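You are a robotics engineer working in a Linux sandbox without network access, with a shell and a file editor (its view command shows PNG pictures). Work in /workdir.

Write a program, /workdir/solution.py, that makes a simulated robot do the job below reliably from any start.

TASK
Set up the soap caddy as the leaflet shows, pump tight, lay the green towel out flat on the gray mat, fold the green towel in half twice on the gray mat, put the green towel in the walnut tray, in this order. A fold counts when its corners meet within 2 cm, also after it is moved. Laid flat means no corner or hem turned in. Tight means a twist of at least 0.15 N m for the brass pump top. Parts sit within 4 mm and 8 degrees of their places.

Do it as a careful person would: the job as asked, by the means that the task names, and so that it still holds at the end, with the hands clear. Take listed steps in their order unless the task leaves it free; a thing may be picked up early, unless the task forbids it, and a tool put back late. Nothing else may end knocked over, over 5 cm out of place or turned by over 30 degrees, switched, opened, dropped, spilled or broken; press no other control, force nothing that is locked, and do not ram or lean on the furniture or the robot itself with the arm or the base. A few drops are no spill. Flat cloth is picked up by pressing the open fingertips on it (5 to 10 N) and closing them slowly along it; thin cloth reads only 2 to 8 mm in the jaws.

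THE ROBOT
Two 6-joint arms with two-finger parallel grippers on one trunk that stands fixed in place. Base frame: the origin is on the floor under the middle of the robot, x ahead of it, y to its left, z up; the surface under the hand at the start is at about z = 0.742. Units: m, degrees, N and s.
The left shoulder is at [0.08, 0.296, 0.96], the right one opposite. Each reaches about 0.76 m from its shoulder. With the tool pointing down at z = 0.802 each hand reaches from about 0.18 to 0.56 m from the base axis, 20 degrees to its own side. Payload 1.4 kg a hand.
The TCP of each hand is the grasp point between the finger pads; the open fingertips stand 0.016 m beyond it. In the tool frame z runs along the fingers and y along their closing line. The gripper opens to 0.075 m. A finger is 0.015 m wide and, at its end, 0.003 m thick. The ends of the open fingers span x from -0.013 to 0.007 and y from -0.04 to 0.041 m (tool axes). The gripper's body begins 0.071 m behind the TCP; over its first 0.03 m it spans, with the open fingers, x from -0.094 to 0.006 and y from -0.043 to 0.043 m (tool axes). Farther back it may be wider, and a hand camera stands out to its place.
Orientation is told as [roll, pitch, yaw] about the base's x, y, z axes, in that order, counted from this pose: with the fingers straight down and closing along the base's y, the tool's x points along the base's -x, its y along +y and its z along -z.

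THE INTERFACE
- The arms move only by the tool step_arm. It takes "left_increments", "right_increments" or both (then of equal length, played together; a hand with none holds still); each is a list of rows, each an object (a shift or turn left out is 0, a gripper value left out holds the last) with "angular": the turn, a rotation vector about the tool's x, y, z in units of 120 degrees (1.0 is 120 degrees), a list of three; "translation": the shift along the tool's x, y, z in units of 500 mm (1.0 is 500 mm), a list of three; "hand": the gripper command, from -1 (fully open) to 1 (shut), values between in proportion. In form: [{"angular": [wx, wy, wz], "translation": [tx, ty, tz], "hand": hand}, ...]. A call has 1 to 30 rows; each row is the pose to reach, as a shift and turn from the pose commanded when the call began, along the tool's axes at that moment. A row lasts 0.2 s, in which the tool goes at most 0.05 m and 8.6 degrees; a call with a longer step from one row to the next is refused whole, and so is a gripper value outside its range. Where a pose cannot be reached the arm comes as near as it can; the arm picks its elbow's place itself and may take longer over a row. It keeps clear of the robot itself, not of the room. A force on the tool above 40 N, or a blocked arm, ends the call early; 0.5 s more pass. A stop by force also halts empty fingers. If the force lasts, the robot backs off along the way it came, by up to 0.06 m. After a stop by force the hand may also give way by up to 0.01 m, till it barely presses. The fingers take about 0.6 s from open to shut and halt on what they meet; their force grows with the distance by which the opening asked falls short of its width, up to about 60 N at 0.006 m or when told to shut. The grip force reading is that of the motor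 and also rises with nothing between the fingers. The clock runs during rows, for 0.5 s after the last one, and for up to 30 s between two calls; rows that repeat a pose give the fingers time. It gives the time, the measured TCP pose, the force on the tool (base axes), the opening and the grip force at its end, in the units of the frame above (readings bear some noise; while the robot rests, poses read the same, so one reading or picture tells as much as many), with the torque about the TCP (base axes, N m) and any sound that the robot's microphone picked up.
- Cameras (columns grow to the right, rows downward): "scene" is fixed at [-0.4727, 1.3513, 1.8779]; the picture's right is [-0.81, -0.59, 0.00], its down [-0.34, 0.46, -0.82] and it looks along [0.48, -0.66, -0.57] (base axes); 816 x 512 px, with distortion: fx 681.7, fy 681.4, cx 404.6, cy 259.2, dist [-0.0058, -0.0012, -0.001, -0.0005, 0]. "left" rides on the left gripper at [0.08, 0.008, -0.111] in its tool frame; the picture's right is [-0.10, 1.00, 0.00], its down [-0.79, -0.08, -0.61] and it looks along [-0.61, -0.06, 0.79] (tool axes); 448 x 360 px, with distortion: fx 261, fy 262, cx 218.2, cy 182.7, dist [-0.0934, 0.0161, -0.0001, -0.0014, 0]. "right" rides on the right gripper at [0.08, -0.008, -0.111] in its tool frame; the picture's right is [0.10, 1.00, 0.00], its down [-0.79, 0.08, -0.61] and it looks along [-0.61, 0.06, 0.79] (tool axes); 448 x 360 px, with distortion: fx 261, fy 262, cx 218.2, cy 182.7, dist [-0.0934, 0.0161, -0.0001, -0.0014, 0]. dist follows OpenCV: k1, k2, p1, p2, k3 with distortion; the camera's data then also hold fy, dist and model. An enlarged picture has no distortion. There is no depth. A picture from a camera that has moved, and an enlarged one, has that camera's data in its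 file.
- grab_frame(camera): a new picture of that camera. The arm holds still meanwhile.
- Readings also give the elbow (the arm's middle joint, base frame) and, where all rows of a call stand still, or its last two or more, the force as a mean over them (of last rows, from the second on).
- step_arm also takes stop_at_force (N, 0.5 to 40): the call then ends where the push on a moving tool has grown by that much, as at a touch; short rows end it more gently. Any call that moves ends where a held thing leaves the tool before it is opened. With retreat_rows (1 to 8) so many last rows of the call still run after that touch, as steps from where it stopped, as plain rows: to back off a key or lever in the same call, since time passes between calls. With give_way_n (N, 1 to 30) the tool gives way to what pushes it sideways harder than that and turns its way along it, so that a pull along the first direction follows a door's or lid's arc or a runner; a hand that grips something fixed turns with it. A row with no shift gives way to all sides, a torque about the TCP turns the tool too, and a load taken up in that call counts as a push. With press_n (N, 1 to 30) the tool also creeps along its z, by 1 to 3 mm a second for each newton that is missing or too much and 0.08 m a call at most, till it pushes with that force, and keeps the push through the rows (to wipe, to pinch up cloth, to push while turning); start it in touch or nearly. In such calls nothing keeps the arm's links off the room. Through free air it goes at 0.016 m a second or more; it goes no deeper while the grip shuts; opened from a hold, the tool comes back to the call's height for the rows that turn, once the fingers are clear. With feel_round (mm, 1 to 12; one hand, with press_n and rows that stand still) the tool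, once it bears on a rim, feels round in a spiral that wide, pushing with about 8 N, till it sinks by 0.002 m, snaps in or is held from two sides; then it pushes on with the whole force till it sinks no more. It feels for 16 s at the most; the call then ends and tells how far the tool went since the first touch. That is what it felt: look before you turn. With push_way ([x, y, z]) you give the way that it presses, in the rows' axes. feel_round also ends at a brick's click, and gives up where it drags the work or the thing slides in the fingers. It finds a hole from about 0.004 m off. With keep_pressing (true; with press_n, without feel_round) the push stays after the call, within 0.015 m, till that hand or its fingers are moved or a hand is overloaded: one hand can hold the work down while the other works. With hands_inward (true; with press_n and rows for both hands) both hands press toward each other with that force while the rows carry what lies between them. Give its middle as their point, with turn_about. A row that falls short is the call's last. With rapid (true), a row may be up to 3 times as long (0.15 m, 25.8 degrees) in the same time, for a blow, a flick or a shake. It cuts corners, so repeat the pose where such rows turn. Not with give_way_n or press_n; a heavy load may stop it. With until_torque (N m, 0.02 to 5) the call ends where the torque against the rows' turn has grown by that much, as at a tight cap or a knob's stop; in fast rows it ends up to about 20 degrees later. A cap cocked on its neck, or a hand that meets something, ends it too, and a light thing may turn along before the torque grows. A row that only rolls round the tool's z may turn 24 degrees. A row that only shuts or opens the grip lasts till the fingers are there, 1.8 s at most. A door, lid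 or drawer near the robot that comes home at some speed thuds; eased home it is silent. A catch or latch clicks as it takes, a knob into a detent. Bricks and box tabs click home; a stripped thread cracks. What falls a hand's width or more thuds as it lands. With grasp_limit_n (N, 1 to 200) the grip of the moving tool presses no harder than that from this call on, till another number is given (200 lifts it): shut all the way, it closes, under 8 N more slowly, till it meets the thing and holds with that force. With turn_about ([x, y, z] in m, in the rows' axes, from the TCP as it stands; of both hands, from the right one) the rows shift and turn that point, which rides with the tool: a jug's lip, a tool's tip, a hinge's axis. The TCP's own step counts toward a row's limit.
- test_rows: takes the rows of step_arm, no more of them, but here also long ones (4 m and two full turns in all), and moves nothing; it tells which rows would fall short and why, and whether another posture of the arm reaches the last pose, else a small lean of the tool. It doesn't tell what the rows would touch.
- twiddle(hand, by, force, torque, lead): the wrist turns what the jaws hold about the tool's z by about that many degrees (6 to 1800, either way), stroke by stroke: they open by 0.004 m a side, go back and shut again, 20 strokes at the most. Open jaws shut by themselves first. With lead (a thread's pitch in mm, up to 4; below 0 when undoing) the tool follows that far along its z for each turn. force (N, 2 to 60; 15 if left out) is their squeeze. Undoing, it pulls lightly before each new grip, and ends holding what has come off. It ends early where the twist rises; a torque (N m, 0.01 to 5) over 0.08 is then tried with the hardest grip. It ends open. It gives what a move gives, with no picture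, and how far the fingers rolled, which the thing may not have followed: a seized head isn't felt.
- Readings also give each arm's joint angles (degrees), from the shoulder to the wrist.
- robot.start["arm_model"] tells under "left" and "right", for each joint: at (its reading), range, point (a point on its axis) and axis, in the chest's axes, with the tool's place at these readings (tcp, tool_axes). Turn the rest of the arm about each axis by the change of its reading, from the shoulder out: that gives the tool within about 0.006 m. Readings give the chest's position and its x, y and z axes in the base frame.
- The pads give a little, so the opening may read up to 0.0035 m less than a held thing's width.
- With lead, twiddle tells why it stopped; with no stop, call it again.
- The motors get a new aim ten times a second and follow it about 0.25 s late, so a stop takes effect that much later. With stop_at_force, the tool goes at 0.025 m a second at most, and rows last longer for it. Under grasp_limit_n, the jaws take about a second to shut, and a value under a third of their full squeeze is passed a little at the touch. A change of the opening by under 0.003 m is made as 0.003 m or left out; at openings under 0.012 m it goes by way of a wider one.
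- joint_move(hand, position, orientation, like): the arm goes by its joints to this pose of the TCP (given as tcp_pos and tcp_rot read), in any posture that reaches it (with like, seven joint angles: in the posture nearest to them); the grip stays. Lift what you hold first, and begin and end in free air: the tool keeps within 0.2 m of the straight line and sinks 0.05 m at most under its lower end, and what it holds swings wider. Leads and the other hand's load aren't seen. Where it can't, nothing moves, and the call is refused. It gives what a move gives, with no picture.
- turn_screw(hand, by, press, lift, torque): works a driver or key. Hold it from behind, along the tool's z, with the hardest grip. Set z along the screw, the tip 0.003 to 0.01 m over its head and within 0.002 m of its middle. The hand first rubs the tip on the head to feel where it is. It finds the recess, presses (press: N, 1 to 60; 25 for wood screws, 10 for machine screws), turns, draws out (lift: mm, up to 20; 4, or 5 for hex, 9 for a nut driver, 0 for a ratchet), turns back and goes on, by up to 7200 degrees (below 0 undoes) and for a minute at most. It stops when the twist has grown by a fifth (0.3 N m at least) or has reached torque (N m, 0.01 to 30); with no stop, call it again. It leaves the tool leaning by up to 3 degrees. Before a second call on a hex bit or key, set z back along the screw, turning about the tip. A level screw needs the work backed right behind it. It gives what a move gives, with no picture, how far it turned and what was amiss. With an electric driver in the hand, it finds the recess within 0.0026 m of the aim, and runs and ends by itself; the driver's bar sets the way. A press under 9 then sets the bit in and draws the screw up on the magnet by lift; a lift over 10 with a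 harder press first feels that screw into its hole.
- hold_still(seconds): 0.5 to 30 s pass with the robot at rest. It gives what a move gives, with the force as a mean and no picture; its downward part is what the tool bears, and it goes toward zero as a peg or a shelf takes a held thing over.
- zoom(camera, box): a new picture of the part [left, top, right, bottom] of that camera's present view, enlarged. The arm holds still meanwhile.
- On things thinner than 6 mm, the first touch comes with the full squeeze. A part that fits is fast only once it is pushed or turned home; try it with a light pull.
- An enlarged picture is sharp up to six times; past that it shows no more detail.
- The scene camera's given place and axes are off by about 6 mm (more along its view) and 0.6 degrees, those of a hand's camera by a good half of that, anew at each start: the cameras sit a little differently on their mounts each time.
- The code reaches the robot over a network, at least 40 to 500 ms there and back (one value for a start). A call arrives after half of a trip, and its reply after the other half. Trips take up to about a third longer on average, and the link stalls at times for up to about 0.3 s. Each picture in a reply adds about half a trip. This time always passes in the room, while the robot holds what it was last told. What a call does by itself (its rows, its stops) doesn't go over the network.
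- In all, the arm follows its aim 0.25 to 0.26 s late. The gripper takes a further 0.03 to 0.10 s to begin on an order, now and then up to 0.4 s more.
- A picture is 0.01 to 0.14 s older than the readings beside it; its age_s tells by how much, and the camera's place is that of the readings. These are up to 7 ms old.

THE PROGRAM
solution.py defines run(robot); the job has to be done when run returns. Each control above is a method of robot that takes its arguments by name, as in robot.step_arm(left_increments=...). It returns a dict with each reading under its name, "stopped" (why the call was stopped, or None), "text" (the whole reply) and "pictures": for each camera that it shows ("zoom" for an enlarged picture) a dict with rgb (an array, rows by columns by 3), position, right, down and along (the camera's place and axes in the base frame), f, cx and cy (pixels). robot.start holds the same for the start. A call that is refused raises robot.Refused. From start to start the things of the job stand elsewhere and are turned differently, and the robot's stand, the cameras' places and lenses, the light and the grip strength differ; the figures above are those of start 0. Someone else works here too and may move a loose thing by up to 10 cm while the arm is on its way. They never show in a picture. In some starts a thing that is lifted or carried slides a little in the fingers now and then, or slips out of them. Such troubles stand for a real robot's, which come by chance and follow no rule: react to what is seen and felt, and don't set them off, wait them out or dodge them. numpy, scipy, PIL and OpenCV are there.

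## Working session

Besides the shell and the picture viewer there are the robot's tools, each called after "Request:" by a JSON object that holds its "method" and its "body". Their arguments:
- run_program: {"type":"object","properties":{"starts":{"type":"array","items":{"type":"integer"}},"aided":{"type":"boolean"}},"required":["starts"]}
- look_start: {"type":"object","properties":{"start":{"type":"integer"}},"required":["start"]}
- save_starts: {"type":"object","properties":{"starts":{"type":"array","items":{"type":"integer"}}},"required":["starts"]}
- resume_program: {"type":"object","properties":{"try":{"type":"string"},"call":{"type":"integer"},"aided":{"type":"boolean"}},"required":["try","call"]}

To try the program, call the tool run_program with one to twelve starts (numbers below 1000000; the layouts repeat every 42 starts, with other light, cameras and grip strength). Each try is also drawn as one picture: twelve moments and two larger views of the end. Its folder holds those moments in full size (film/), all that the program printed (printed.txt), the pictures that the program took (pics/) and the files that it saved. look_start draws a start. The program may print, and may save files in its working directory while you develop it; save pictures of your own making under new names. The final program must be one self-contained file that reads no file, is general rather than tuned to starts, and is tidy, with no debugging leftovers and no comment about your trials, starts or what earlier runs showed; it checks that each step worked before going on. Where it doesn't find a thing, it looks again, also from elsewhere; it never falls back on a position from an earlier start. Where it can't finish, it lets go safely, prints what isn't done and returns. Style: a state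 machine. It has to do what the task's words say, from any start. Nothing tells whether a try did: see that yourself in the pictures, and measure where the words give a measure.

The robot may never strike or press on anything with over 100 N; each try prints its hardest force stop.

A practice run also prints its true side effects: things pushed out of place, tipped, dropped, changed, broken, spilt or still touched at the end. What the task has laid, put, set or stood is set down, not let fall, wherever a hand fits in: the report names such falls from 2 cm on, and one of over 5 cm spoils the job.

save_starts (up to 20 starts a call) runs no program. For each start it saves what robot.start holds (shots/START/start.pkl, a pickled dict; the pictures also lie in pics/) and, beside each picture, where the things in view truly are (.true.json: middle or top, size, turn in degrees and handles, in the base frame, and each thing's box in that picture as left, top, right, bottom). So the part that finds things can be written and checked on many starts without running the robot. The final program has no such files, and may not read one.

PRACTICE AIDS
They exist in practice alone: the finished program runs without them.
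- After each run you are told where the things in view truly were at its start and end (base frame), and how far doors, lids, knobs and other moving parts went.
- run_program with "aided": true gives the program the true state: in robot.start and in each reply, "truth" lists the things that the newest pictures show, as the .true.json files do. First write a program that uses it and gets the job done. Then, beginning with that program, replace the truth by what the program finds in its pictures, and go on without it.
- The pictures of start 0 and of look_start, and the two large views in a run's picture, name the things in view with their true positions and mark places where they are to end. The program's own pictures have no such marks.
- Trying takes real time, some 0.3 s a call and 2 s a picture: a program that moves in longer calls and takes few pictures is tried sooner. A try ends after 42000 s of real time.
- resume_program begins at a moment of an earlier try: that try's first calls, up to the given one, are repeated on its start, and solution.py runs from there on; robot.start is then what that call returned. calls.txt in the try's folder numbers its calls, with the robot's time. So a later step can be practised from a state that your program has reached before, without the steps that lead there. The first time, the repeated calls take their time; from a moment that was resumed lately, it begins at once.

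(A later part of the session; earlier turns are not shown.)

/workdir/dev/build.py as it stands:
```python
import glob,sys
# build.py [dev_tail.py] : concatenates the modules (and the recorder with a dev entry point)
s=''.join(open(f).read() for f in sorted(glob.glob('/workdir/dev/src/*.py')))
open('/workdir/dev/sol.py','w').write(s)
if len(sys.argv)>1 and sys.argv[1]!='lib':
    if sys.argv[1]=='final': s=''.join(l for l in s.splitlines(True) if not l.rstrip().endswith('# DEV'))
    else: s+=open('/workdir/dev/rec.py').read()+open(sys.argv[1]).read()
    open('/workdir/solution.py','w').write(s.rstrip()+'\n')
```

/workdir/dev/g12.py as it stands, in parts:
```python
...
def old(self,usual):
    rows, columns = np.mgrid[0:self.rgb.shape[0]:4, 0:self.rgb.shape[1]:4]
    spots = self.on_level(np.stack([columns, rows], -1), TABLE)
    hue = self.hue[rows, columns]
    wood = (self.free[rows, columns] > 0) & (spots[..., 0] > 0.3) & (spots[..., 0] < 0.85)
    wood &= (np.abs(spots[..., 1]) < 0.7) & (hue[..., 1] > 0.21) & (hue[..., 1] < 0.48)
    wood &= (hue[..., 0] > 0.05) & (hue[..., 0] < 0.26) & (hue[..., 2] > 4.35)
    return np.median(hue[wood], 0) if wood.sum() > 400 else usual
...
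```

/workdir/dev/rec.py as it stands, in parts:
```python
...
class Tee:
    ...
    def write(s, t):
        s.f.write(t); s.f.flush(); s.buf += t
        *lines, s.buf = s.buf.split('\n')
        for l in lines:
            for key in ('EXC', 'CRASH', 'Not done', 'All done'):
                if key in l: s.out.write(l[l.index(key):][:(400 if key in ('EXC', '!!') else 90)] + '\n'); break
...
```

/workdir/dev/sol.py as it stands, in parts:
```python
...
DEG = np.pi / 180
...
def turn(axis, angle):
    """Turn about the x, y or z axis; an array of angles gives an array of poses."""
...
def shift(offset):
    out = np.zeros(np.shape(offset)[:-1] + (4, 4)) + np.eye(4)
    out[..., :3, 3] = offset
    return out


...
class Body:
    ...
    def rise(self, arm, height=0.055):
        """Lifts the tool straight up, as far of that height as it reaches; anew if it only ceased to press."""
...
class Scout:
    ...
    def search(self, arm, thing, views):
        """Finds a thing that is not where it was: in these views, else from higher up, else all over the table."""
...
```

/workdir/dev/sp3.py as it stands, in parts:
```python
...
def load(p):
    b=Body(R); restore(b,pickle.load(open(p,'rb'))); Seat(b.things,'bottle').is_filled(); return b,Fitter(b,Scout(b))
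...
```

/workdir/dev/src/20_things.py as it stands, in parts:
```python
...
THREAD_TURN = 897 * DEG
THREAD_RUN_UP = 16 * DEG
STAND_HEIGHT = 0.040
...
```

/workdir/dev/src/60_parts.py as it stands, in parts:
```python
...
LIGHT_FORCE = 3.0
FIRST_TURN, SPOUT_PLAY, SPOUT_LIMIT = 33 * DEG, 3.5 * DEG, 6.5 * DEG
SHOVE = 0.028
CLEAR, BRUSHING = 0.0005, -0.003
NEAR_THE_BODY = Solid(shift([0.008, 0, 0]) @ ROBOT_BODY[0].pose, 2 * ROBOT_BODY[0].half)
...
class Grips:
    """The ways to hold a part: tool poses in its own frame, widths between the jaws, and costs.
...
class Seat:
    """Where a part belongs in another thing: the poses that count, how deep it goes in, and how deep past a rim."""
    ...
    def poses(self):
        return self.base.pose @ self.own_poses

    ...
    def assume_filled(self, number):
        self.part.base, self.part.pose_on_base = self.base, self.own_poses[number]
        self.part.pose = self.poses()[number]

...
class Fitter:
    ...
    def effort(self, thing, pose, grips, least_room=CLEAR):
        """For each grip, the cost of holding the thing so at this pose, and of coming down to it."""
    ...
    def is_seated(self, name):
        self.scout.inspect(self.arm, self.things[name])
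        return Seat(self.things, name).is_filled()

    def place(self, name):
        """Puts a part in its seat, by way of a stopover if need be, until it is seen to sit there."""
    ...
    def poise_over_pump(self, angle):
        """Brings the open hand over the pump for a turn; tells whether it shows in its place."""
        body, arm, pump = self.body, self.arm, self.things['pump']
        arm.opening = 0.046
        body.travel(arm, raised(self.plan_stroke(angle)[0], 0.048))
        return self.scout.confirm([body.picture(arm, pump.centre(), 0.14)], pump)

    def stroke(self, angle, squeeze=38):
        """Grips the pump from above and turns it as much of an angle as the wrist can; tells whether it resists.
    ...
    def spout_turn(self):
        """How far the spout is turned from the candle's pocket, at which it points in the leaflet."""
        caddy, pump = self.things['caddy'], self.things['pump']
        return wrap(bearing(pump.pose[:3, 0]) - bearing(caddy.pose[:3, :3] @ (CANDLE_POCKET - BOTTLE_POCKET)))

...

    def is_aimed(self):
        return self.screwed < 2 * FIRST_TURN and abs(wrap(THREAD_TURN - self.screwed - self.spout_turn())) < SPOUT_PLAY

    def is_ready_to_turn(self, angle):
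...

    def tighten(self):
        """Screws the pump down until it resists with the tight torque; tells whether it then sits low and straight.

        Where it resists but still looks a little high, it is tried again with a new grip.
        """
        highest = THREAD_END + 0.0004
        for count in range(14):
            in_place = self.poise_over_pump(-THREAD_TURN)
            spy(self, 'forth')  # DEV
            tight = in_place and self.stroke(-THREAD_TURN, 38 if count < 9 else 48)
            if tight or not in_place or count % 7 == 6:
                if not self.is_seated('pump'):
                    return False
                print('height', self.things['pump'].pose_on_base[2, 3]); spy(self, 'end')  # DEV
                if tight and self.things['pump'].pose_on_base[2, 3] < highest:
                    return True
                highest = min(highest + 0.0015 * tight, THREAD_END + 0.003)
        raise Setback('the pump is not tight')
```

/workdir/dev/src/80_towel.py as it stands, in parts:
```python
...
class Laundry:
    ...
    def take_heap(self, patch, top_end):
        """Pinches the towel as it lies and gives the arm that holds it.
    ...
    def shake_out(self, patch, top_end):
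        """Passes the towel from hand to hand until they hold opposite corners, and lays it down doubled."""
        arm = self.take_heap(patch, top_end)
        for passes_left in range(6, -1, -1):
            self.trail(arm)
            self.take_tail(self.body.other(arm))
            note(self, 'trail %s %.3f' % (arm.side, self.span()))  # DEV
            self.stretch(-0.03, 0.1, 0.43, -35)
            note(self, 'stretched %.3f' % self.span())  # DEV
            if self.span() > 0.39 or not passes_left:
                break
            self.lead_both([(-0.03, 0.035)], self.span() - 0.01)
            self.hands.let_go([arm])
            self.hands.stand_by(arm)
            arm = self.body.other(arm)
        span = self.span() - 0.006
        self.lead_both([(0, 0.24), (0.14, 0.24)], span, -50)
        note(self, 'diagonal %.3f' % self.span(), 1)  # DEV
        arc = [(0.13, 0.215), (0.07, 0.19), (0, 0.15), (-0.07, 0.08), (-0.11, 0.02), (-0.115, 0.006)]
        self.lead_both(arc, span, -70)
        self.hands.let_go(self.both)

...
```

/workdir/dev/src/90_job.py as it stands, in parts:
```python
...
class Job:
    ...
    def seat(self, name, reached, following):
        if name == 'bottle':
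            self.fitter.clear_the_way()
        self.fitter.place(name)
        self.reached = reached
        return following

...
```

```bash
cd /workdir/dev; python - <<'E'
p='src/60_parts.py'; s=open(p).read()
def rep(a,b):
    global s
    assert s.count(a)==1,(a,s.count(a)); s=s.replace(a,b)
rep('FIRST_TURN, SPOUT_PLAY, SPOUT_LIMIT = 33 * DEG, 3.5 * DEG, 6.5 * DEG','FIRST_TURN, SPOUT_PLAY = 33 * DEG, 6 * DEG')
rep("""highest:
                    return True
""","""highest:
                    return self.finish_turn()
""")
rep('''    def tighten(self):
''','''    def finish_turn(self):
        """Turns a tight pump on where its spout stops just short of its place; tells whether it still sits there."""
        rest = self.spout_turn()
        if not SPOUT_PLAY / 2 < rest < 2 * SPOUT_PLAY:
            return True
        if self.poise_over_pump(-rest):
            self.stroke(-rest)
        return self.is_seated('pump')

    def tighten(self):
''')
rep('''    def is_aimed(self):
''','''    def is_aimed(self):
        """Whether the pump is just started on its thread, and the rest of that ends with the spout in place."""
''')
open(p,'w').write(s)
p='src/20_things.py'; s=open(p).read()
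rep('THREAD_RUN_UP = 16','THREAD_RUN_UP = 15')
open(p,'w').write(s)
p='src/90_job.py'; s=open(p).read()
rep("SPOUT_LIMIT\n","SPOUT_PLAY\n        spy(self.fitter, 'Final')  # DEV\n")
open(p,'w').write(s)
p='src/80_towel.py'; s=open(p).read()
rep('''        arm = self.take_heap(patch, top_end)
''','''        arm = self.take_heap(patch, top_end)
        self.body.rise(arm, 0.04)
''')
open(p,'w').write(s)
E
python build.py lib; cat > sp7.py <<'E'
from sp3 import *
def cases():
    C={}
    for d in sorted(glob.glob('/workdir/runs/0[5-9]*')):
        try: m=re.search(r'== seat the candle call (\d+)',open(d+'/out.txt').read())
        except OSError: continue
        if m and 57<=int(d.split('/')[-1][:3])<96: C[int(d.split('start')[-1])%42]=d+'/cp_%s.pkl'%m.group(1)
    return sorted(C.items())
def one(c):
    b,F=load(c[1]); pump=b.things['pump']; o=[]
    for name in ('candle','dish','soap'):
      part=b.things[name]; seat=Seat(b.things,name); G=Grips(part); r=[]; old=pump.pose
      for pump.pose in (old,shift(old[:3,3])@turn('z',-np.pi/2)):
        if part.pose is None: r.append(np.nan); continue
        taking=G.costs+F.effort(part,part.pose,G); S=np.array([F.effort(part,p,G) for p in seat.poses()])
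        r.append((taking+S).min())
      pump.pose=old; seat.assume_filled(0); o.append('%.1f>%.1f'%tuple(r))
    return '%d: %s'%(c[0],' '.join(o))
if __name__=='__main__':
    with Pool(8) as p: print(' | '.join(p.map(one,cases())))
E
OMP_NUM_THREADS=1 python sp7.py
```

```text
0: 0.0>0.0 3.9>3.9 2.6>2.6 | 1: 0.2>0.3 3.3>3.3 2.4>2.4 | 2: 0.0>0.0 2.7>2.7 2.2>2.2 | 3: 0.0>0.1 2.9>2.9 2.3>2.3 | 4: 0.0>0.1 2.7>2.7 2.3>2.3 | 5: 0.1>0.1 3.3>2.6 2.2>2.2 | 6: 0.0>0.1 2.9>2.7 2.2>2.2 | 7: 0.0>0.0 inf>inf 2.2>2.2 | 8: 0.0>0.1 3.4>3.4 2.6>4.6 | 9: 0.5>0.6 3.6>3.6 2.3>2.3 | 10: 0.6>0.5 3.4>2.8 2.3>2.3 | 11: 0.0>0.1 2.8>2.8 2.3>2.1 | 12: 0.0>0.0 2.7>2.7 2.2>2.2 | 13: 0.1>0.1 3.4>3.4 2.6>2.6 | 14: 0.1>0.1 8.3>3.0 2.2>2.2 | 15: 0.0>0.1 2.7>2.7 2.2>2.2 | 16: 0.1>0.1 4.4>4.4 2.3>2.3 | 17: 0.2>0.5 2.8>2.8 2.3>2.1 | 18: 0.0>0.0 3.2>3.2 2.2>2.2 | 19: 0.0>0.1 3.5>3.5 2.4>2.4 | 20: 0.0>0.0 2.7>2.7 2.2>2.2 | 21: 0.0>0.0 2.7>2.7 2.2>2.2 | 22: 0.3>0.4 2.7>2.7 2.2>2.2 | 23: 0.0>0.0 2.6>2.6 2.2>2.2 | 24: 0.0>0.1 2.6>2.6 2.3>2.3 | 25: 0.0>0.1 3.0>3.0 2.3>2.3 | 26: 0.0>0.0 2.7>2.7 2.2>2.2 | 27: 0.0>0.1 2.8>2.8 2.7>2.7 | 28: 0.0>0.0 2.7>2.7 2.2>2.2 | 29: 0.2>0.2 2.8>2.8 2.3>2.3 | 30: 0.1>0.1 3.1>3.1 2.2>2.2 | 31: 0.6>0.6 3.2>3.2 2.2>2.2 | 32: 0.1>0.1 2.7>2.7 2.2>2.2 | 33: 0.1>0.1 4.5>3.2 2.4>2.4 | 34: 0.1>0.0 3.0>3.0 2.2>2.2 | 35: 0.1>0.1 2.6>2.6 2.2>2.2 | 36: 0.0>0.0 2.7>2.7 2.2>2.2 | 37: 0.0>0.0 3.7>3.7 2.5>2.5 | 38: 0.1>0.1 2.6>2.6 2.2>2.2 | 39: 0.1>0.1 4.0>4.0 2.8>3.3 | 40: 0.0>0.0 3.2>3.2 2.2>2.2 | 41: 0.0>0.1 10.9>10.9 2.3>2.3
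```

```bash
cd /workdir/dev; python build.py final; cd ..; awk 'length>120' solution.py | wc -l; grep -c "DEV\|spy(" solution.py; python -c "import solution"; python -m pyflakes solution.py 2>&1 | head -3; cp solution.py dev/final_102.py; rm -rf dev/src_102; cp -r dev/src dev/src_102; diff dev/final_093.py solution.py | grep -c '^>'
```

```text
0
0
python3.13: No module named pyflakes
108
```

Request:
{"method": "run_program", "body": {"starts": [540,541,542,543,544,545,546,547,548,549,550,551]}}

```text
start 540: the program ran to its end; ended at 1262 s after 777 calls; force stops 0; side effects: none; picture: runs/102_start540/film.png
truly, at the start (base frame, m): square soap bottle middle [0.458, 0.564, 0.785], turned -78.0 degrees; votive candle middle [0.304, 0.376, 0.765], turned -90.0 degrees; soap dish middle [0.313, 0.466, 0.749], turned -21.0 degrees; guest soap middle [0.324, 0.317, 0.751], turned -1.0 degrees; brass pump top middle [0.707, 0.431, 0.755], turned -150.0 degrees; green towel middle [0.613, -0.348, 0.759], its own corners [[0.642, -0.263, 0.743], [0.561, -0.337, 0.743], [0.553, -0.39, 0.783], [0.707, -0.274, 0.743]], 34% lying open; gray mat top [0.455, 0.055, 0.742], turned -90.0 degrees; walnut tray top [0.379, -0.308, 0.746], turned -85.0 degrees; marble soap caddy middle [0.45, 0.36, 0.751], turned -90.0 degrees; pump stand middle [0.499, 0.483, 0.76], turned -90.0 degrees; walnut tray middle [0.379, -0.308, 0.751], turned -85.0 degrees
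truly, at the end (base frame, m): square soap bottle middle [0.483, 0.394, 0.793], turned -91.0 degrees; votive candle middle [0.483, 0.323, 0.779], turned -52.0 degrees; soap dish middle [0.417, 0.36, 0.765], turned -90.0 degrees; guest soap middle [0.416, 0.36, 0.776], turned 90.0 degrees; brass pump top middle [0.482, 0.385, 0.831], turned -94.0 degrees; green towel middle [0.385, -0.309, 0.758], its own corners [[0.433, -0.215, 0.754], [0.434, -0.213, 0.763], [0.439, -0.226, 0.768], [0.432, -0.217, 0.749]], 26% lying open; gray mat top [0.455, 0.055, 0.742], turned -90.0 degrees; walnut tray top [0.379, -0.308, 0.746], turned -85.0 degrees; walnut tray middle [0.379, -0.308, 0.751], turned -85.0 degrees; marble soap caddy middle [0.45, 0.36, 0.751], turned -90.0 degrees; pump stand middle [0.499, 0.483, 0.76], turned -90.0 degrees
Setback in "seat the pump": a move lies beyond the left arm's reach
Setback in "seat the pump": a move lies beyond the left arm's reach
Setback in "seat the pump": no way to take the pump
Setback in "seat the pump": the pump slipped out of the jaws
Setback in "seat the pump": the pump slipped out of the jaws
Setback in "seat the candle": the candle slipped out of the jaws
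All done

start 541: the program ran to its end; ended at 1118 s after 708 calls; force stops 0; side effects: none; picture: runs/102_start541/film.png
truly, at the start (base frame, m): square soap bottle middle [0.382, 0.474, 0.785], turned -42.0 degrees; votive candle middle [0.285, 0.478, 0.765], turned -137.0 degrees; soap dish middle [0.218, 0.355, 0.749], turned 17.0 degrees; guest soap middle [0.21, 0.214, 0.751], turned -9.0 degrees; brass pump top middle [0.441, 0.374, 0.755], turned 131.0 degrees; green towel middle [0.54, -0.435, 0.761], its own corners [[0.538, -0.345, 0.743], [0.488, -0.442, 0.743], [0.477, -0.514, 0.763], [0.616, -0.349, 0.743]], 33% lying open; gray mat top [0.355, -0.045, 0.742], turned -90.0 degrees; walnut tray top [0.263, -0.415, 0.746], turned -86.0 degrees; pump stand middle [0.399, 0.383, 0.76], turned -90.0 degrees; marble soap caddy middle [0.35, 0.26, 0.751], turned -90.0 degrees; walnut tray middle [0.263, -0.415, 0.751], turned -86.0 degrees
truly, at the end (base frame, m): square soap bottle middle [0.383, 0.294, 0.793], turned -91.0 degrees; votive candle middle [0.385, 0.223, 0.779], turned 143.0 degrees; soap dish middle [0.318, 0.259, 0.765], turned -89.0 degrees; guest soap middle [0.317, 0.26, 0.776], turned -89.0 degrees; brass pump top middle [0.383, 0.285, 0.831], turned -89.0 degrees; green towel middle [0.269, -0.418, 0.759], its own corners [[0.33, -0.342, 0.767], [0.329, -0.333, 0.749], [0.329, -0.333, 0.755], [0.329, -0.329, 0.764]], 26% lying open; gray mat top [0.355, -0.045, 0.742], turned -90.0 degrees; marble soap caddy middle [0.351, 0.26, 0.751], turned -89.0 degrees; pump stand middle [0.399, 0.383, 0.76], turned -90.0 degrees; walnut tray middle [0.263, -0.415, 0.751], turned -86.0 degrees; soap caddy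 leaflet middle [0.624, 0.228, 0.873], turned -91.0 degrees
Setback in "seat the dish": the dish slipped out of the jaws
Setback in "seat the dish": the dish slipped out of the jaws
All done

start 542: the program ran to its end; ended at 1021 s after 697 calls; force stops 0; side effects: none; picture: runs/102_start542/film.png
truly, at the start (base frame, m): square soap bottle middle [0.649, 0.5, 0.785], turned 161.0 degrees; votive candle middle [0.374, 0.325, 0.765], turned 21.0 degrees; soap dish middle [0.366, 0.411, 0.749], turned 6.0 degrees; guest soap middle [0.369, 0.252, 0.751], turned -4.0 degrees; brass pump top middle [0.443, 0.498, 0.755], turned 91.0 degrees; green towel middle [0.711, -0.374, 0.759], its own corners [[0.702, -0.285, 0.743], [0.655, -0.388, 0.743], [0.688, -0.441, 0.777], [0.753, -0.27, 0.743]], 34% lying open; gray mat top [0.505, 0.005, 0.742], turned -90.0 degrees; walnut tray top [0.463, -0.346, 0.746], turned -85.0 degrees; marble soap caddy middle [0.5, 0.31, 0.751], turned -90.0 degrees; pump stand middle [0.549, 0.433, 0.76], turned -90.0 degrees; walnut tray middle [0.463, -0.346, 0.751], turned -85.0 degrees
truly, at the end (base frame, m): square soap bottle middle [0.533, 0.344, 0.793], turned 179.0 degrees; votive candle middle [0.533, 0.273, 0.779], turned -41.0 degrees; soap dish middle [0.467, 0.31, 0.765], turned -90.0 degrees; guest soap middle [0.467, 0.311, 0.776], turned 90.0 degrees; brass pump top middle [0.532, 0.335, 0.831], turned -93.0 degrees; green towel middle [0.472, -0.356, 0.758], its own corners [[0.533, -0.278, 0.768], [0.531, -0.274, 0.749], [0.532, -0.27, 0.755], [0.533, -0.263, 0.765]], 27% lying open; gray mat top [0.505, 0.005, 0.742], turned -90.0 degrees; walnut tray top [0.463, -0.346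, 0.746], turned -85.0 degrees; walnut tray middle [0.463, -0.346, 0.751], turned -85.0 degrees; marble soap caddy middle [0.5, 0.31, 0.751], turned -90.0 degrees; pump stand middle [0.549, 0.433, 0.76], turned -90.0 degrees
Setback in "find the things": the left camera found too little to calibrate on
Setback in "find the things": the left camera found too little to calibrate on
Setback in "find the things": the left camera found too little to calibrate on
All done

start 543: the program ran to its end; ended at 912 s after 657 calls; force stops 0; side effects: none; picture: runs/102_start543/film.png
truly, at the start (base frame, m): square soap bottle middle [0.229, 0.662, 0.785], turned -5.0 degrees; votive candle middle [0.221, 0.473, 0.765], turned -93.0 degrees; soap dish middle [0.242, 0.585, 0.749], turned -12.0 degrees; guest soap middle [0.21, 0.4, 0.751], turned 13.0 degrees; brass pump top middle [0.505, 0.511, 0.759], turned -128.0 degrees; green towel middle [0.548, -0.214, 0.759], its own corners [[0.513, -0.127, 0.743], [0.497, -0.239, 0.743], [0.525, -0.322, 0.765], [0.603, -0.108, 0.743]], 34% lying open; gray mat top [0.355, 0.155, 0.742], turned -90.0 degrees; walnut tray top [0.32, -0.202, 0.746], turned -85.0 degrees; walnut tray middle [0.32, -0.202, 0.751], turned -85.0 degrees; marble soap caddy middle [0.35, 0.46, 0.751], turned -90.0 degrees; pump stand middle [0.491, 0.474, 0.76], turned -113.0 degrees
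truly, at the end (base frame, m): square soap bottle middle [0.382, 0.493, 0.793], turned -91.0 degrees; votive candle middle [0.383, 0.423, 0.779], turned 176.0 degrees; soap dish middle [0.317, 0.459, 0.765], turned -90.0 degrees; guest soap middle [0.317, 0.46, 0.776], turned -90.0 degrees; brass pump top middle [0.382, 0.484, 0.831], turned -93.0 degrees; green towel middle [0.326, -0.2, 0.759], its own corners [[0.388, -0.119, 0.766], [0.379, -0.115, 0.749], [0.381, -0.115, 0.755], [0.384, -0.106, 0.761]], 27% lying open; gray mat top [0.355, 0.155, 0.742], turned -90.0 degrees; walnut tray top [0.32, -0.204, 0.746], turned -85.0 degrees; walnut tray middle [0.32, -0.204, 0.751], turned -85.0 degrees; marble soap caddy middle [0.349, 0.459, 0.751], turned -90.0 degrees; pump stand middle [0.487, 0.467, 0.76], turned -113.0 degrees; soap caddy leaflet middle [0.699, 0.286, 0.873], turned -95.0 degrees
All done

start 544: the program ran to its end; ended at 1352 s after 783 calls; force stops 0; side effects: none; picture: runs/102_start544/film.png
truly, at the start (base frame, m): square soap bottle middle [0.52, 0.462, 0.785], turned 28.0 degrees; votive candle middle [0.385, 0.469, 0.765], turned 168.0 degrees; soap dish middle [0.264, 0.295, 0.749], turned 16.0 degrees; guest soap middle [0.254, 0.218, 0.751], turned -3.0 degrees; brass pump top middle [0.237, 0.395, 0.755], turned -127.0 degrees; green towel middle [0.577, -0.455, 0.76], its own corners [[0.6, -0.363, 0.743], [0.524, -0.439, 0.743], [0.471, -0.552, 0.767], [0.673, -0.39, 0.743]], 37% lying open; gray mat top [0.405, -0.045, 0.742], turned -90.0 degrees; walnut tray top [0.345, -0.434, 0.746], turned -110.0 degrees; marble soap caddy middle [0.4, 0.26, 0.751], turned -90.0 degrees; pump stand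 middle [0.449, 0.383, 0.76], turned -90.0 degrees; walnut tray middle [0.345, -0.434, 0.751], turned -110.0 degrees
truly, at the end (base frame, m): square soap bottle middle [0.433, 0.294, 0.793], turned -1.0 degrees; votive candle middle [0.434, 0.223, 0.779], turned 93.0 degrees; soap dish middle [0.368, 0.26, 0.765], turned -90.0 degrees; guest soap middle [0.367, 0.259, 0.776], turned -90.0 degrees; brass pump top middle [0.434, 0.285, 0.831], turned -87.0 degrees; green towel middle [0.344, -0.443, 0.759], its own corners [[0.421, -0.372, 0.762], [0.423, -0.373, 0.755], [0.426, -0.376, 0.749], [0.414, -0.377, 0.772]], 26% lying open; gray mat top [0.405, -0.045, 0.742], turned -90.0 degrees; walnut tray top [0.345, -0.434, 0.746], turned -110.0 degrees; marble soap caddy middle [0.4, 0.26, 0.751], turned -90.0 degrees; pump stand middle [0.449, 0.383, 0.76], turned -90.0 degrees; walnut tray middle [0.345, -0.434, 0.751], turned -110.0 degrees
Setback in "lay the towel flat": the jaws missed the towel
All done

start 545: the program ran to its end; ended at 886 s after 628 calls; force stops 0; side effects: none; picture: runs/102_start545/film.png
truly, at the start (base frame, m): square soap bottle middle [0.379, 0.39, 0.785], turned -97.0 degrees; votive candle middle [0.36, 0.506, 0.765], turned -40.0 degrees; soap dish middle [0.565, 0.517, 0.749], turned -167.0 degrees; guest soap middle [0.371, 0.276, 0.751], turned 118.0 degrees; brass pump top middle [0.457, 0.52, 0.755], turned -48.0 degrees; green towel middle [0.661, -0.367, 0.76], its own corners [[0.688, -0.281, 0.743], [0.607, -0.356, 0.743], [0.604, -0.403, 0.79], [0.766, -0.302, 0.743]], 32% lying open; gray mat top [0.505, 0.005, 0.742], turned -90.0 degrees; walnut tray top [0.436, -0.376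, 0.746], turned -87.0 degrees; pump stand middle [0.549, 0.433, 0.76], turned -90.0 degrees; marble soap caddy middle [0.5, 0.31, 0.751], turned -90.0 degrees; walnut tray middle [0.436, -0.376, 0.751], turned -87.0 degrees
truly, at the end (base frame, m): square soap bottle middle [0.533, 0.344, 0.793], turned -91.0 degrees; votive candle middle [0.532, 0.273, 0.779], turned -118.0 degrees; soap dish middle [0.468, 0.31, 0.765], turned 89.0 degrees; guest soap middle [0.466, 0.31, 0.776], turned 89.0 degrees; brass pump top middle [0.533, 0.335, 0.831], turned -92.0 degrees; green towel middle [0.442, -0.371, 0.758], its own corners [[0.5, -0.283, 0.754], [0.499, -0.281, 0.765], [0.501, -0.292, 0.77], [0.501, -0.287, 0.749]], 25% lying open; gray mat top [0.505, 0.005, 0.742], turned -90.0 degrees; walnut tray top [0.436, -0.376, 0.746], turned -87.0 degrees; walnut tray middle [0.436, -0.376, 0.751], turned -87.0 degrees; marble soap caddy middle [0.5, 0.31, 0.751], turned -90.0 degrees; pump stand middle [0.549, 0.433, 0.76], turned -90.0 degrees
Setback in "open the towel": the jaws missed the towel
All done

start 546: the program ran to its end; ended at 1320 s after 749 calls; force stops 0; side effects: none; picture: runs/102_start546/film.png
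truly, at the start (base frame, m): square soap bottle middle [0.246, 0.501, 0.785], turned -20.0 degrees; votive candle middle [0.324, 0.486, 0.765], turned -176.0 degrees; soap dish middle [0.208, 0.345, 0.749], turned -14.0 degrees; guest soap middle [0.222, 0.265, 0.751], turned 6.0 degrees; brass pump top middle [0.443, 0.532, 0.755], turned -149.0 degrees; green towel middle [0.533, -0.331, 0.759], its own corners [[0.515, -0.233, 0.743], [0.481, -0.344, 0.743], [0.479, -0.415, 0.763], [0.588, -0.232, 0.743]], 34% lying open; gray mat top [0.355, 0.005, 0.742], turned -90.0 degrees; walnut tray top [0.293, -0.38, 0.746], turned -101.0 degrees; marble soap caddy middle [0.35, 0.31, 0.751], turned -90.0 degrees; pump stand middle [0.399, 0.433, 0.76], turned -90.0 degrees; soap caddy leaflet middle [0.685, 0.189, 0.873], turned -96.0 degrees; walnut tray middle [0.293, -0.38, 0.751], turned -101.0 degrees
truly, at the end (base frame, m): square soap bottle middle [0.383, 0.344, 0.793], turned -91.0 degrees; votive candle middle [0.384, 0.273, 0.779], turned 116.0 degrees; soap dish middle [0.317, 0.311, 0.765], turned -90.0 degrees; guest soap middle [0.317, 0.31, 0.776], turned -91.0 degrees; brass pump top middle [0.383, 0.335, 0.831], turned -88.0 degrees; green towel middle [0.3, -0.392, 0.758], its own corners [[0.379, -0.321, 0.755], [0.378, -0.32, 0.768], [0.38, -0.334, 0.769], [0.379, -0.322, 0.749]], 26% lying open; gray mat top [0.355, 0.005, 0.742], turned -90.0 degrees; walnut tray top [0.293, -0.38, 0.746], turned -101.0 degrees; marble soap caddy middle [0.35, 0.31, 0.751], turned -90.0 degrees; walnut tray middle [0.293, -0.38, 0.751], turned -101.0 degrees; pump stand middle [0.399, 0.433, 0.76], turned -90.0 degrees; soap caddy leaflet middle [0.685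, 0.189, 0.873], turned -96.0 degrees
Setback in "seat the pump": the pump slipped out of the jaws
All done

start 547: the program ran to its end; ended at 1534 s after 781 calls; force stops 0; side effects: none; picture: runs/102_start547/film.png
truly, at the start (base frame, m): square soap bottle middle [0.24, 0.562, 0.785], turned -21.0 degrees; votive candle middle [0.496, 0.535, 0.765], turned 24.0 degrees; soap dish middle [0.223, 0.466, 0.749], turned -1.0 degrees; guest soap middle [0.225, 0.319, 0.751], turned -9.0 degrees; brass pump top middle [0.388, 0.576, 0.755], turned 40.0 degrees; green towel middle [0.541, -0.3, 0.759], its own corners [[0.568, -0.215, 0.743], [0.485, -0.288, 0.743], [0.476, -0.343, 0.78], [0.636, -0.223, 0.743]], 33% lying open; gray mat top [0.355, 0.055, 0.742], turned -90.0 degrees; walnut tray top [0.27, -0.325, 0.746], turned -97.0 degrees; pump stand middle [0.399, 0.483, 0.76], turned -90.0 degrees; marble soap caddy middle [0.35, 0.36, 0.751], turned -90.0 degrees; walnut tray middle [0.27, -0.325, 0.751], turned -97.0 degrees
truly, at the end (base frame, m): square soap bottle middle [0.383, 0.394, 0.793], turned -91.0 degrees; votive candle middle [0.384, 0.323, 0.779], turned -147.0 degrees; soap dish middle [0.318, 0.36, 0.765], turned -90.0 degrees; guest soap middle [0.317, 0.36, 0.776], turned -90.0 degrees; brass pump top middle [0.382, 0.385, 0.831], turned -95.0 degrees; green towel middle [0.275, -0.315, 0.759], its own corners [[0.337, -0.232, 0.761], [0.343, -0.235, 0.756], [0.343, -0.232, 0.749], [0.335, -0.239, 0.77]], 25% lying open; gray mat top [0.355, 0.055, 0.742], turned -90.0 degrees; walnut tray top [0.27, -0.325, 0.746], turned -97.0 degrees; marble soap caddy middle [0.35, 0.36, 0.751], turned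 -90.0 degrees; walnut tray middle [0.27, -0.325, 0.751], turned -97.0 degrees; pump stand middle [0.399, 0.483, 0.76], turned -90.0 degrees; soap caddy leaflet middle [0.659, 0.269, 0.873], turned -82.0 degrees
All done

start 548: the program ran to its end; ended at 922 s after 657 calls; force stops 0; side effects: none; picture: runs/102_start548/film.png
truly, at the start (base frame, m): square soap bottle middle [0.558, 0.449, 0.785], turned -113.0 degrees; votive candle middle [0.386, 0.5, 0.765], turned 49.0 degrees; soap dish middle [0.296, 0.512, 0.749], turned -178.0 degrees; guest soap middle [0.265, 0.345, 0.751], turned 9.0 degrees; brass pump top middle [0.537, 0.58, 0.755], turned -14.0 degrees; green towel middle [0.565, -0.304, 0.76], its own corners [[0.577, -0.208, 0.743], [0.514, -0.298, 0.743], [0.47, -0.414, 0.761], [0.648, -0.229, 0.743]], 36% lying open; gray mat top [0.405, 0.055, 0.742], turned -90.0 degrees; walnut tray top [0.352, -0.334, 0.746], turned -107.0 degrees; marble soap caddy middle [0.4, 0.36, 0.751], turned -90.0 degrees; walnut tray middle [0.352, -0.334, 0.751], turned -107.0 degrees; pump stand middle [0.474, 0.529, 0.76], turned -98.0 degrees
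truly, at the end (base frame, m): square soap bottle middle [0.433, 0.394, 0.793], turned -91.0 degrees; votive candle middle [0.433, 0.322, 0.779], turned -11.0 degrees; soap dish middle [0.368, 0.361, 0.765], turned 90.0 degrees; guest soap middle [0.367, 0.361, 0.776], turned -90.0 degrees; brass pump top middle [0.434, 0.385, 0.831], turned -87.0 degrees; green towel middle [0.362, -0.326, 0.759], its own corners [[0.445, -0.262, 0.755], [0.443, -0.261, 0.762], [0.442, -0.273, 0.768], [0.447, -0.26, 0.749]], 26% lying open; gray mat top [0.405, 0.055, 0.742], turned -90.0 degrees; walnut tray top [0.352, -0.334, 0.746], turned -107.0 degrees; walnut tray middle [0.352, -0.334, 0.751], turned -107.0 degrees; marble soap caddy middle [0.4, 0.36, 0.751], turned -90.0 degrees; pump stand middle [0.473, 0.529, 0.76], turned -97.0 degrees; soap caddy leaflet middle [0.728, 0.231, 0.873], turned -96.0 degrees
All done

start 549: the program ran to its end; ended at 908 s after 611 calls; force stops 0; side effects: none; picture: runs/102_start549/film.png
truly, at the start (base frame, m): square soap bottle middle [0.317, 0.604, 0.785], turned -43.0 degrees; votive candle middle [0.236, 0.513, 0.765], turned -90.0 degrees; soap dish middle [0.413, 0.559, 0.749], turned -70.0 degrees; guest soap middle [0.205, 0.641, 0.751], turned 151.0 degrees; brass pump top middle [0.533, 0.527, 0.784], turned -17.0 degrees; green towel middle [0.538, -0.296, 0.76], its own corners [[0.531, -0.191, 0.743], [0.48, -0.298, 0.743], [0.46, -0.419, 0.774], [0.618, -0.216, 0.745]], 38% lying open; gray mat top [0.355, 0.105, 0.742], turned -90.0 degrees; walnut tray top [0.301, -0.278, 0.746], turned -105.0 degrees; marble soap caddy middle [0.35, 0.41, 0.751], turned -90.0 degrees; walnut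 tray middle [0.301, -0.278, 0.751], turned -105.0 degrees; pump stand middle [0.524, 0.53, 0.76], turned -107.0 degrees; soap caddy leaflet middle [0.664, 0.21, 0.873], turned -77.0 degrees
truly, at the end (base frame, m): square soap bottle middle [0.383, 0.444, 0.793], turned -91.0 degrees; votive candle middle [0.383, 0.373, 0.779], turned -178.0 degrees; soap dish middle [0.318, 0.41, 0.765], turned 90.0 degrees; guest soap middle [0.319, 0.409, 0.776], turned 90.0 degrees; brass pump top middle [0.383, 0.435, 0.831], turned -91.0 degrees; green towel middle [0.306, -0.284, 0.758], its own corners [[0.39, -0.229, 0.767], [0.391, -0.224, 0.749], [0.391, -0.221, 0.755], [0.392, -0.216, 0.763]], 27% lying open; gray mat top [0.355, 0.105, 0.742], turned -90.0 degrees; walnut tray top [0.301, -0.278, 0.746], turned -105.0 degrees; walnut tray middle [0.301, -0.278, 0.751], turned -105.0 degrees; marble soap caddy middle [0.35, 0.41, 0.751], turned -90.0 degrees; soap caddy leaflet middle [0.664, 0.21, 0.873], turned -77.0 degrees; pump stand middle [0.515, 0.523, 0.76], turned -107.0 degrees
All done

start 550: the program ran to its end; ended at 872 s after 624 calls; force stops 0; side effects: none; picture: runs/102_start550/film.png
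truly, at the start (base frame, m): square soap bottle middle [0.349, 0.62, 0.785], turned 114.0 degrees; votive candle middle [0.246, 0.445, 0.765], turned -106.0 degrees; soap dish middle [0.336, 0.527, 0.749], turned 6.0 degrees; guest soap middle [0.263, 0.375, 0.751], turned -1.0 degrees; brass pump top middle [0.55, 0.603, 0.755], turned -77.0 degrees; green towel middle [0.556, -0.275, 0.763], its own corners [[0.581, -0.181, 0.743], [0.505, -0.261, 0.743], [0.453, -0.378, 0.771], [0.63, -0.212, 0.743]], 34% lying open; gray mat top [0.405, 0.105, 0.742], turned -90.0 degrees; walnut tray top [0.311, -0.254, 0.746], turned -87.0 degrees; marble soap caddy middle [0.4, 0.41, 0.751], turned -90.0 degrees; pump stand middle [0.449, 0.533, 0.76], turned -90.0 degrees; walnut tray middle [0.311, -0.254, 0.751], turned -87.0 degrees
truly, at the end (base frame, m): square soap bottle middle [0.433, 0.444, 0.793], turned 89.0 degrees; votive candle middle [0.433, 0.373, 0.779], turned -176.0 degrees; soap dish middle [0.368, 0.41, 0.765], turned -91.0 degrees; guest soap middle [0.367, 0.408, 0.776], turned -91.0 degrees; brass pump top middle [0.433, 0.435, 0.831], turned -90.0 degrees; green towel middle [0.312, -0.244, 0.759], its own corners [[0.365, -0.154, 0.755], [0.368, -0.154, 0.763], [0.37, -0.166, 0.767], [0.367, -0.152, 0.749]], 25% lying open; gray mat top [0.405, 0.105, 0.742], turned -90.0 degrees; walnut tray top [0.311, -0.254, 0.746], turned -87.0 degrees; walnut tray middle [0.311, -0.254, 0.751], turned -87.0 degrees; marble soap caddy middle [0.4, 0.41, 0.751], turned -90.0 degrees; pump stand middle [0.449, 0.533, 0.76], turned -90.0 degrees; soap caddy leaflet middle [0.718, 0.323, 0.873], turned -90.0 degrees
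All done

start 551: the program ran to its end; ended at 821 s after 601 calls; force stops 0; side effects: none; picture: runs/102_start551/film.png
truly, at the start (base frame, m): square soap bottle middle [0.437, 0.489, 0.785], turned 96.0 degrees; votive candle middle [0.353, 0.336, 0.765], turned -108.0 degrees; soap dish middle [0.349, 0.428, 0.749], turned 1.0 degrees; guest soap middle [0.365, 0.246, 0.751], turned 7.0 degrees; brass pump top middle [0.701, 0.358, 0.755], turned -171.0 degrees; green towel middle [0.707, -0.348, 0.759], its own corners [[0.738, -0.268, 0.743], [0.652, -0.336, 0.743], [0.642, -0.389, 0.78], [0.781, -0.262, 0.743]], 32% lying open; gray mat top [0.505, 0.005, 0.742], turned -90.0 degrees; walnut tray top [0.417, -0.347, 0.746], turned -83.0 degrees; pump stand middle [0.549, 0.433, 0.76], turned -90.0 degrees; marble soap caddy middle [0.5, 0.31, 0.751], turned -90.0 degrees; walnut tray middle [0.417, -0.347, 0.751], turned -83.0 degrees
truly, at the end (base frame, m): square soap bottle middle [0.533, 0.344, 0.793], turned 89.0 degrees; votive candle middle [0.534, 0.273, 0.779], turned -168.0 degrees; soap dish middle [0.467, 0.31, 0.765], turned -90.0 degrees; guest soap middle [0.466, 0.311, 0.776], turned -90.0 degrees; brass pump top middle [0.533, 0.335, 0.831], turned -89.0 degrees; green towel middle [0.422, -0.336, 0.759], its own corners [[0.474, -0.246, 0.755], [0.473, -0.245, 0.764], [0.479, -0.258, 0.768], [0.476, -0.244, 0.749]], 25% lying open; gray mat top [0.505, 0.005, 0.742], turned -90.0 degrees; walnut tray top [0.417, -0.347, 0.746], turned -83.0 degrees; walnut tray middle [0.417, -0.347, 0.751], turned -83.0 degrees; marble soap caddy middle [0.5, 0.31, 0.751], turned -90.0 degrees; pump stand middle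 [0.549, 0.433, 0.76], turned -90.0 degrees
All done
```

```bash
cd /workdir; cmp solution.py dev/final_102.py && echo same; wc solution.py; ls runs | tail -15; cat dev/fl.py
```

```text
same
  2824  16769 142847 solution.py
101_start518
101_start522
101_start523
102_start540
102_start541
102_start542
102_start543
102_start544
102_start545
102_start546
102_start547
102_start548
102_start549
102_start550
102_start551
# fl.py BATCH : rectified last picture in which the whole open towel shows
import sys,glob,json,cv2,numpy as np
out=[]
num=lambda f:int(f.split('/')[-1].split('_')[0])
for d in sorted(glob.glob('/workdir/runs/%s_*'%sys.argv[1])):
    x,y=np.meshgrid(np.arange(.75,.12,-.002),np.arange(.4,-.36,-.002),indexing='ij'); P=np.stack([x,y,0*x+.745],-1); pick=None
    for f in sorted(glob.glob(d+'/pics/*_zoom.png'),key=num)[::-1]:
        j=json.load(open(f[:-3]+'json')); L=(P-j['position'])@np.array([j['right'],j['down'],j['along']]).T
        uv=(np.array([j['cx'],j['cy']])+j['f']*L[...,:2]/np.maximum(L[...,2:],1e-3)).astype(np.float32)
        im=cv2.remap(cv2.imread(f),uv,None,cv2.INTER_LINEAR); b=cv2.GaussianBlur(im,(0,0),1).astype(float)+3
        g=np.uint8((b[...,1]/b[...,2]>.99)&(b[...,1]/b[...,0]>1.14)&(b[...,1]>30)); n,l,st,c=cv2.connectedComponentsWithStats(g)
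        if n<2: continue
        k=1+st[1:,4].argmax(); a=st[k,4]*4e-6
        if pick and pick[3]-num(f)>5: break
        if a>.066 and (not pick or a>pick[0]): pick=(a,cv2.getRectSubPix(im,(230,180),tuple(map(float,c[k]))),num(f),pick[3] if pick else num(f))
    im=cv2.resize(np.clip(pick[1]*1.4,0,255).astype(np.uint8),None,fx=1.35,fy=1.35); cv2.putText(im,'%s #%d %.3f'%(d[-3:],pick[2],pick[0]),(2,12),0,.45,(0,255,255),1); out.append(im)
cv2.imwrite('a.png',np.vstack([np.hstack(out[k:k+4]) for k in range(0,12,4)]))
```

```bash
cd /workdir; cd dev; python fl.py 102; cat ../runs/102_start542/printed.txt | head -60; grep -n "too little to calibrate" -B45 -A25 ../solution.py
```

```text
Setback in "find the things": the left camera found too little to calibrate on
Setback in "find the things": the left camera found too little to calibrate on
Setback in "find the things": the left camera found too little to calibrate on
All done
865-        by_joint *= thing is not None
866-        blocks = {view: by_joint, view.rig: np.hstack([by_joint @ view.basis, -pull, -np.cross(local, pull)])}
867-        if thing in self.loose:
868-            blocks[thing] = np.hstack([world_pull, np.cross(places - thing.pose[:3, 3], world_pull)])
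869-        owners = [owner for owner in blocks if owner in self.columns]
870-        if owners:
871-            slopes = np.hstack([blocks[owner] for owner in owners])
872-            weight = (1 if thing else 6) / (1 + (miss / tolerance) ** 2)
873-            self.add(np.concatenate([self.columns[owner] for owner in owners]),
874-                     slopes.T * weight @ slopes, slopes.T * weight @ miss)
875-
876-    def take_step(self, step):
877-        for rig in self.rigs:
878-            rig.values = rig.values + step[self.columns[rig]]
879-        for view in self.slack_views:
880-            view.slack = view.slack + step[self.columns[view]]
881-            view.update()
882-        for thing in self.loose:
883-            thing.pose = nudged(thing.pose, *step[self.columns[thing]].reshape(2, 3))
884-
885-
886-def scan(views, thing, middles, yaws, solids):
887-    """The best pose of a large thing that stands within 0.08 of any of the middles, and its evidence."""
888-    rough = [view.coarse() for view in views]
889-    poses = raised(turn('z', yaws), TABLE)
890-    tries = [best_pose(rough, thing, shift(middle * [1, 1, 0]) @ poses, solids, 0.08, 0.01) for middle in middles]
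891-    finer = turn('z', np.arange(-2, 3) * 2 * DEG)
892-    tries = [best_pose(views, thing, pose @ finer, solids, 0.009, 0.003) for pose, _ in ranked(tries)[:3]]
893-    return ranked(tries + [(None, 0.0)])[0]
894-
895-
896-def calibrate(rig, views, anchors, loose):
897-    """First calibration of an arm, from the things that show in its still unsure pictures.
898-
899-    The anchors are sought in each picture by itself; those among them that are loose may move too.
900-    """
901-    marks = []
902-    for view, thing in itertools.product(views, anchors):
903-        yaws = bearing(thing.pose[:3, 0]) + np.arange(-12, 13, 6) * DEG
904-        pose, score = scan([view], thing, [thing.centre()], yaws, ROBOT_BODY)
905-        if score > 0.35:
906-            places, outwards, _ = view.outline(thing, pose, 20)
907-            seen = view.shows(places)
908-            marks.append((view, thing, apply(inverse(pose), places[seen]), view.project(places[seen]), outwards[seen]))
909-    if len(marks) < 4:
910:        raise Setback(f'the {rig.side} camera found too little to calibrate on')
911-    fit = Fit(views, {thing: UNSURE for thing in loose}, [t for t in anchors if t not in loose], anchors, [rig])
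912-    for tolerance in (20, 5, 2):
913-        fit.solve(marks, tolerance)
914-    for view in views:
915-        view.free = view.beside_gripper()
916-    fit.run((6, 4, 2))
917-
918-
919-def attitudes(thing, tumbled):
920-    """The ways in which a thing may rest, each with the turns about the upright that tell it apart."""
921-    flat, quarter = np.eye(4), np.pi / 2
922-    if thing.name == 'pump':
923-        return [(turn('y', 101 * DEG) @ turn('z', roll * DEG), np.arange(0, 360, 12)) for roll in (79, 281)]
924-    half_turn = np.arange(0, 180, 9)
925-    usual = {'bottle': half_turn[:10], 'stand': half_turn[:10], 'candle': [0],
926-             'caddy': np.arange(0, 360, 6)}.get(thing.name, half_turn)
927-    fallen = {'bottle': [turn('y', quarter)], 'candle': [turn('y', quarter)],
928-              'soap': [turn('y', quarter)], 'dish': [turn('y', quarter), turn('y', np.pi)]}
929-    return [(flat, usual)] + [(attitude, half_turn) for attitude in fallen.get(thing.name, []) if tumbled]
930-
931-
932-def seek(views, thing, scenery, area, floor=TABLE, tumbled=False):
933-    """Looks for a thing that rests on a floor between two corners; gives its pose and the evidence."""
934-    solids = others(scenery, thing)
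935-    size = np.ptp(thing.points, axis=0)
```

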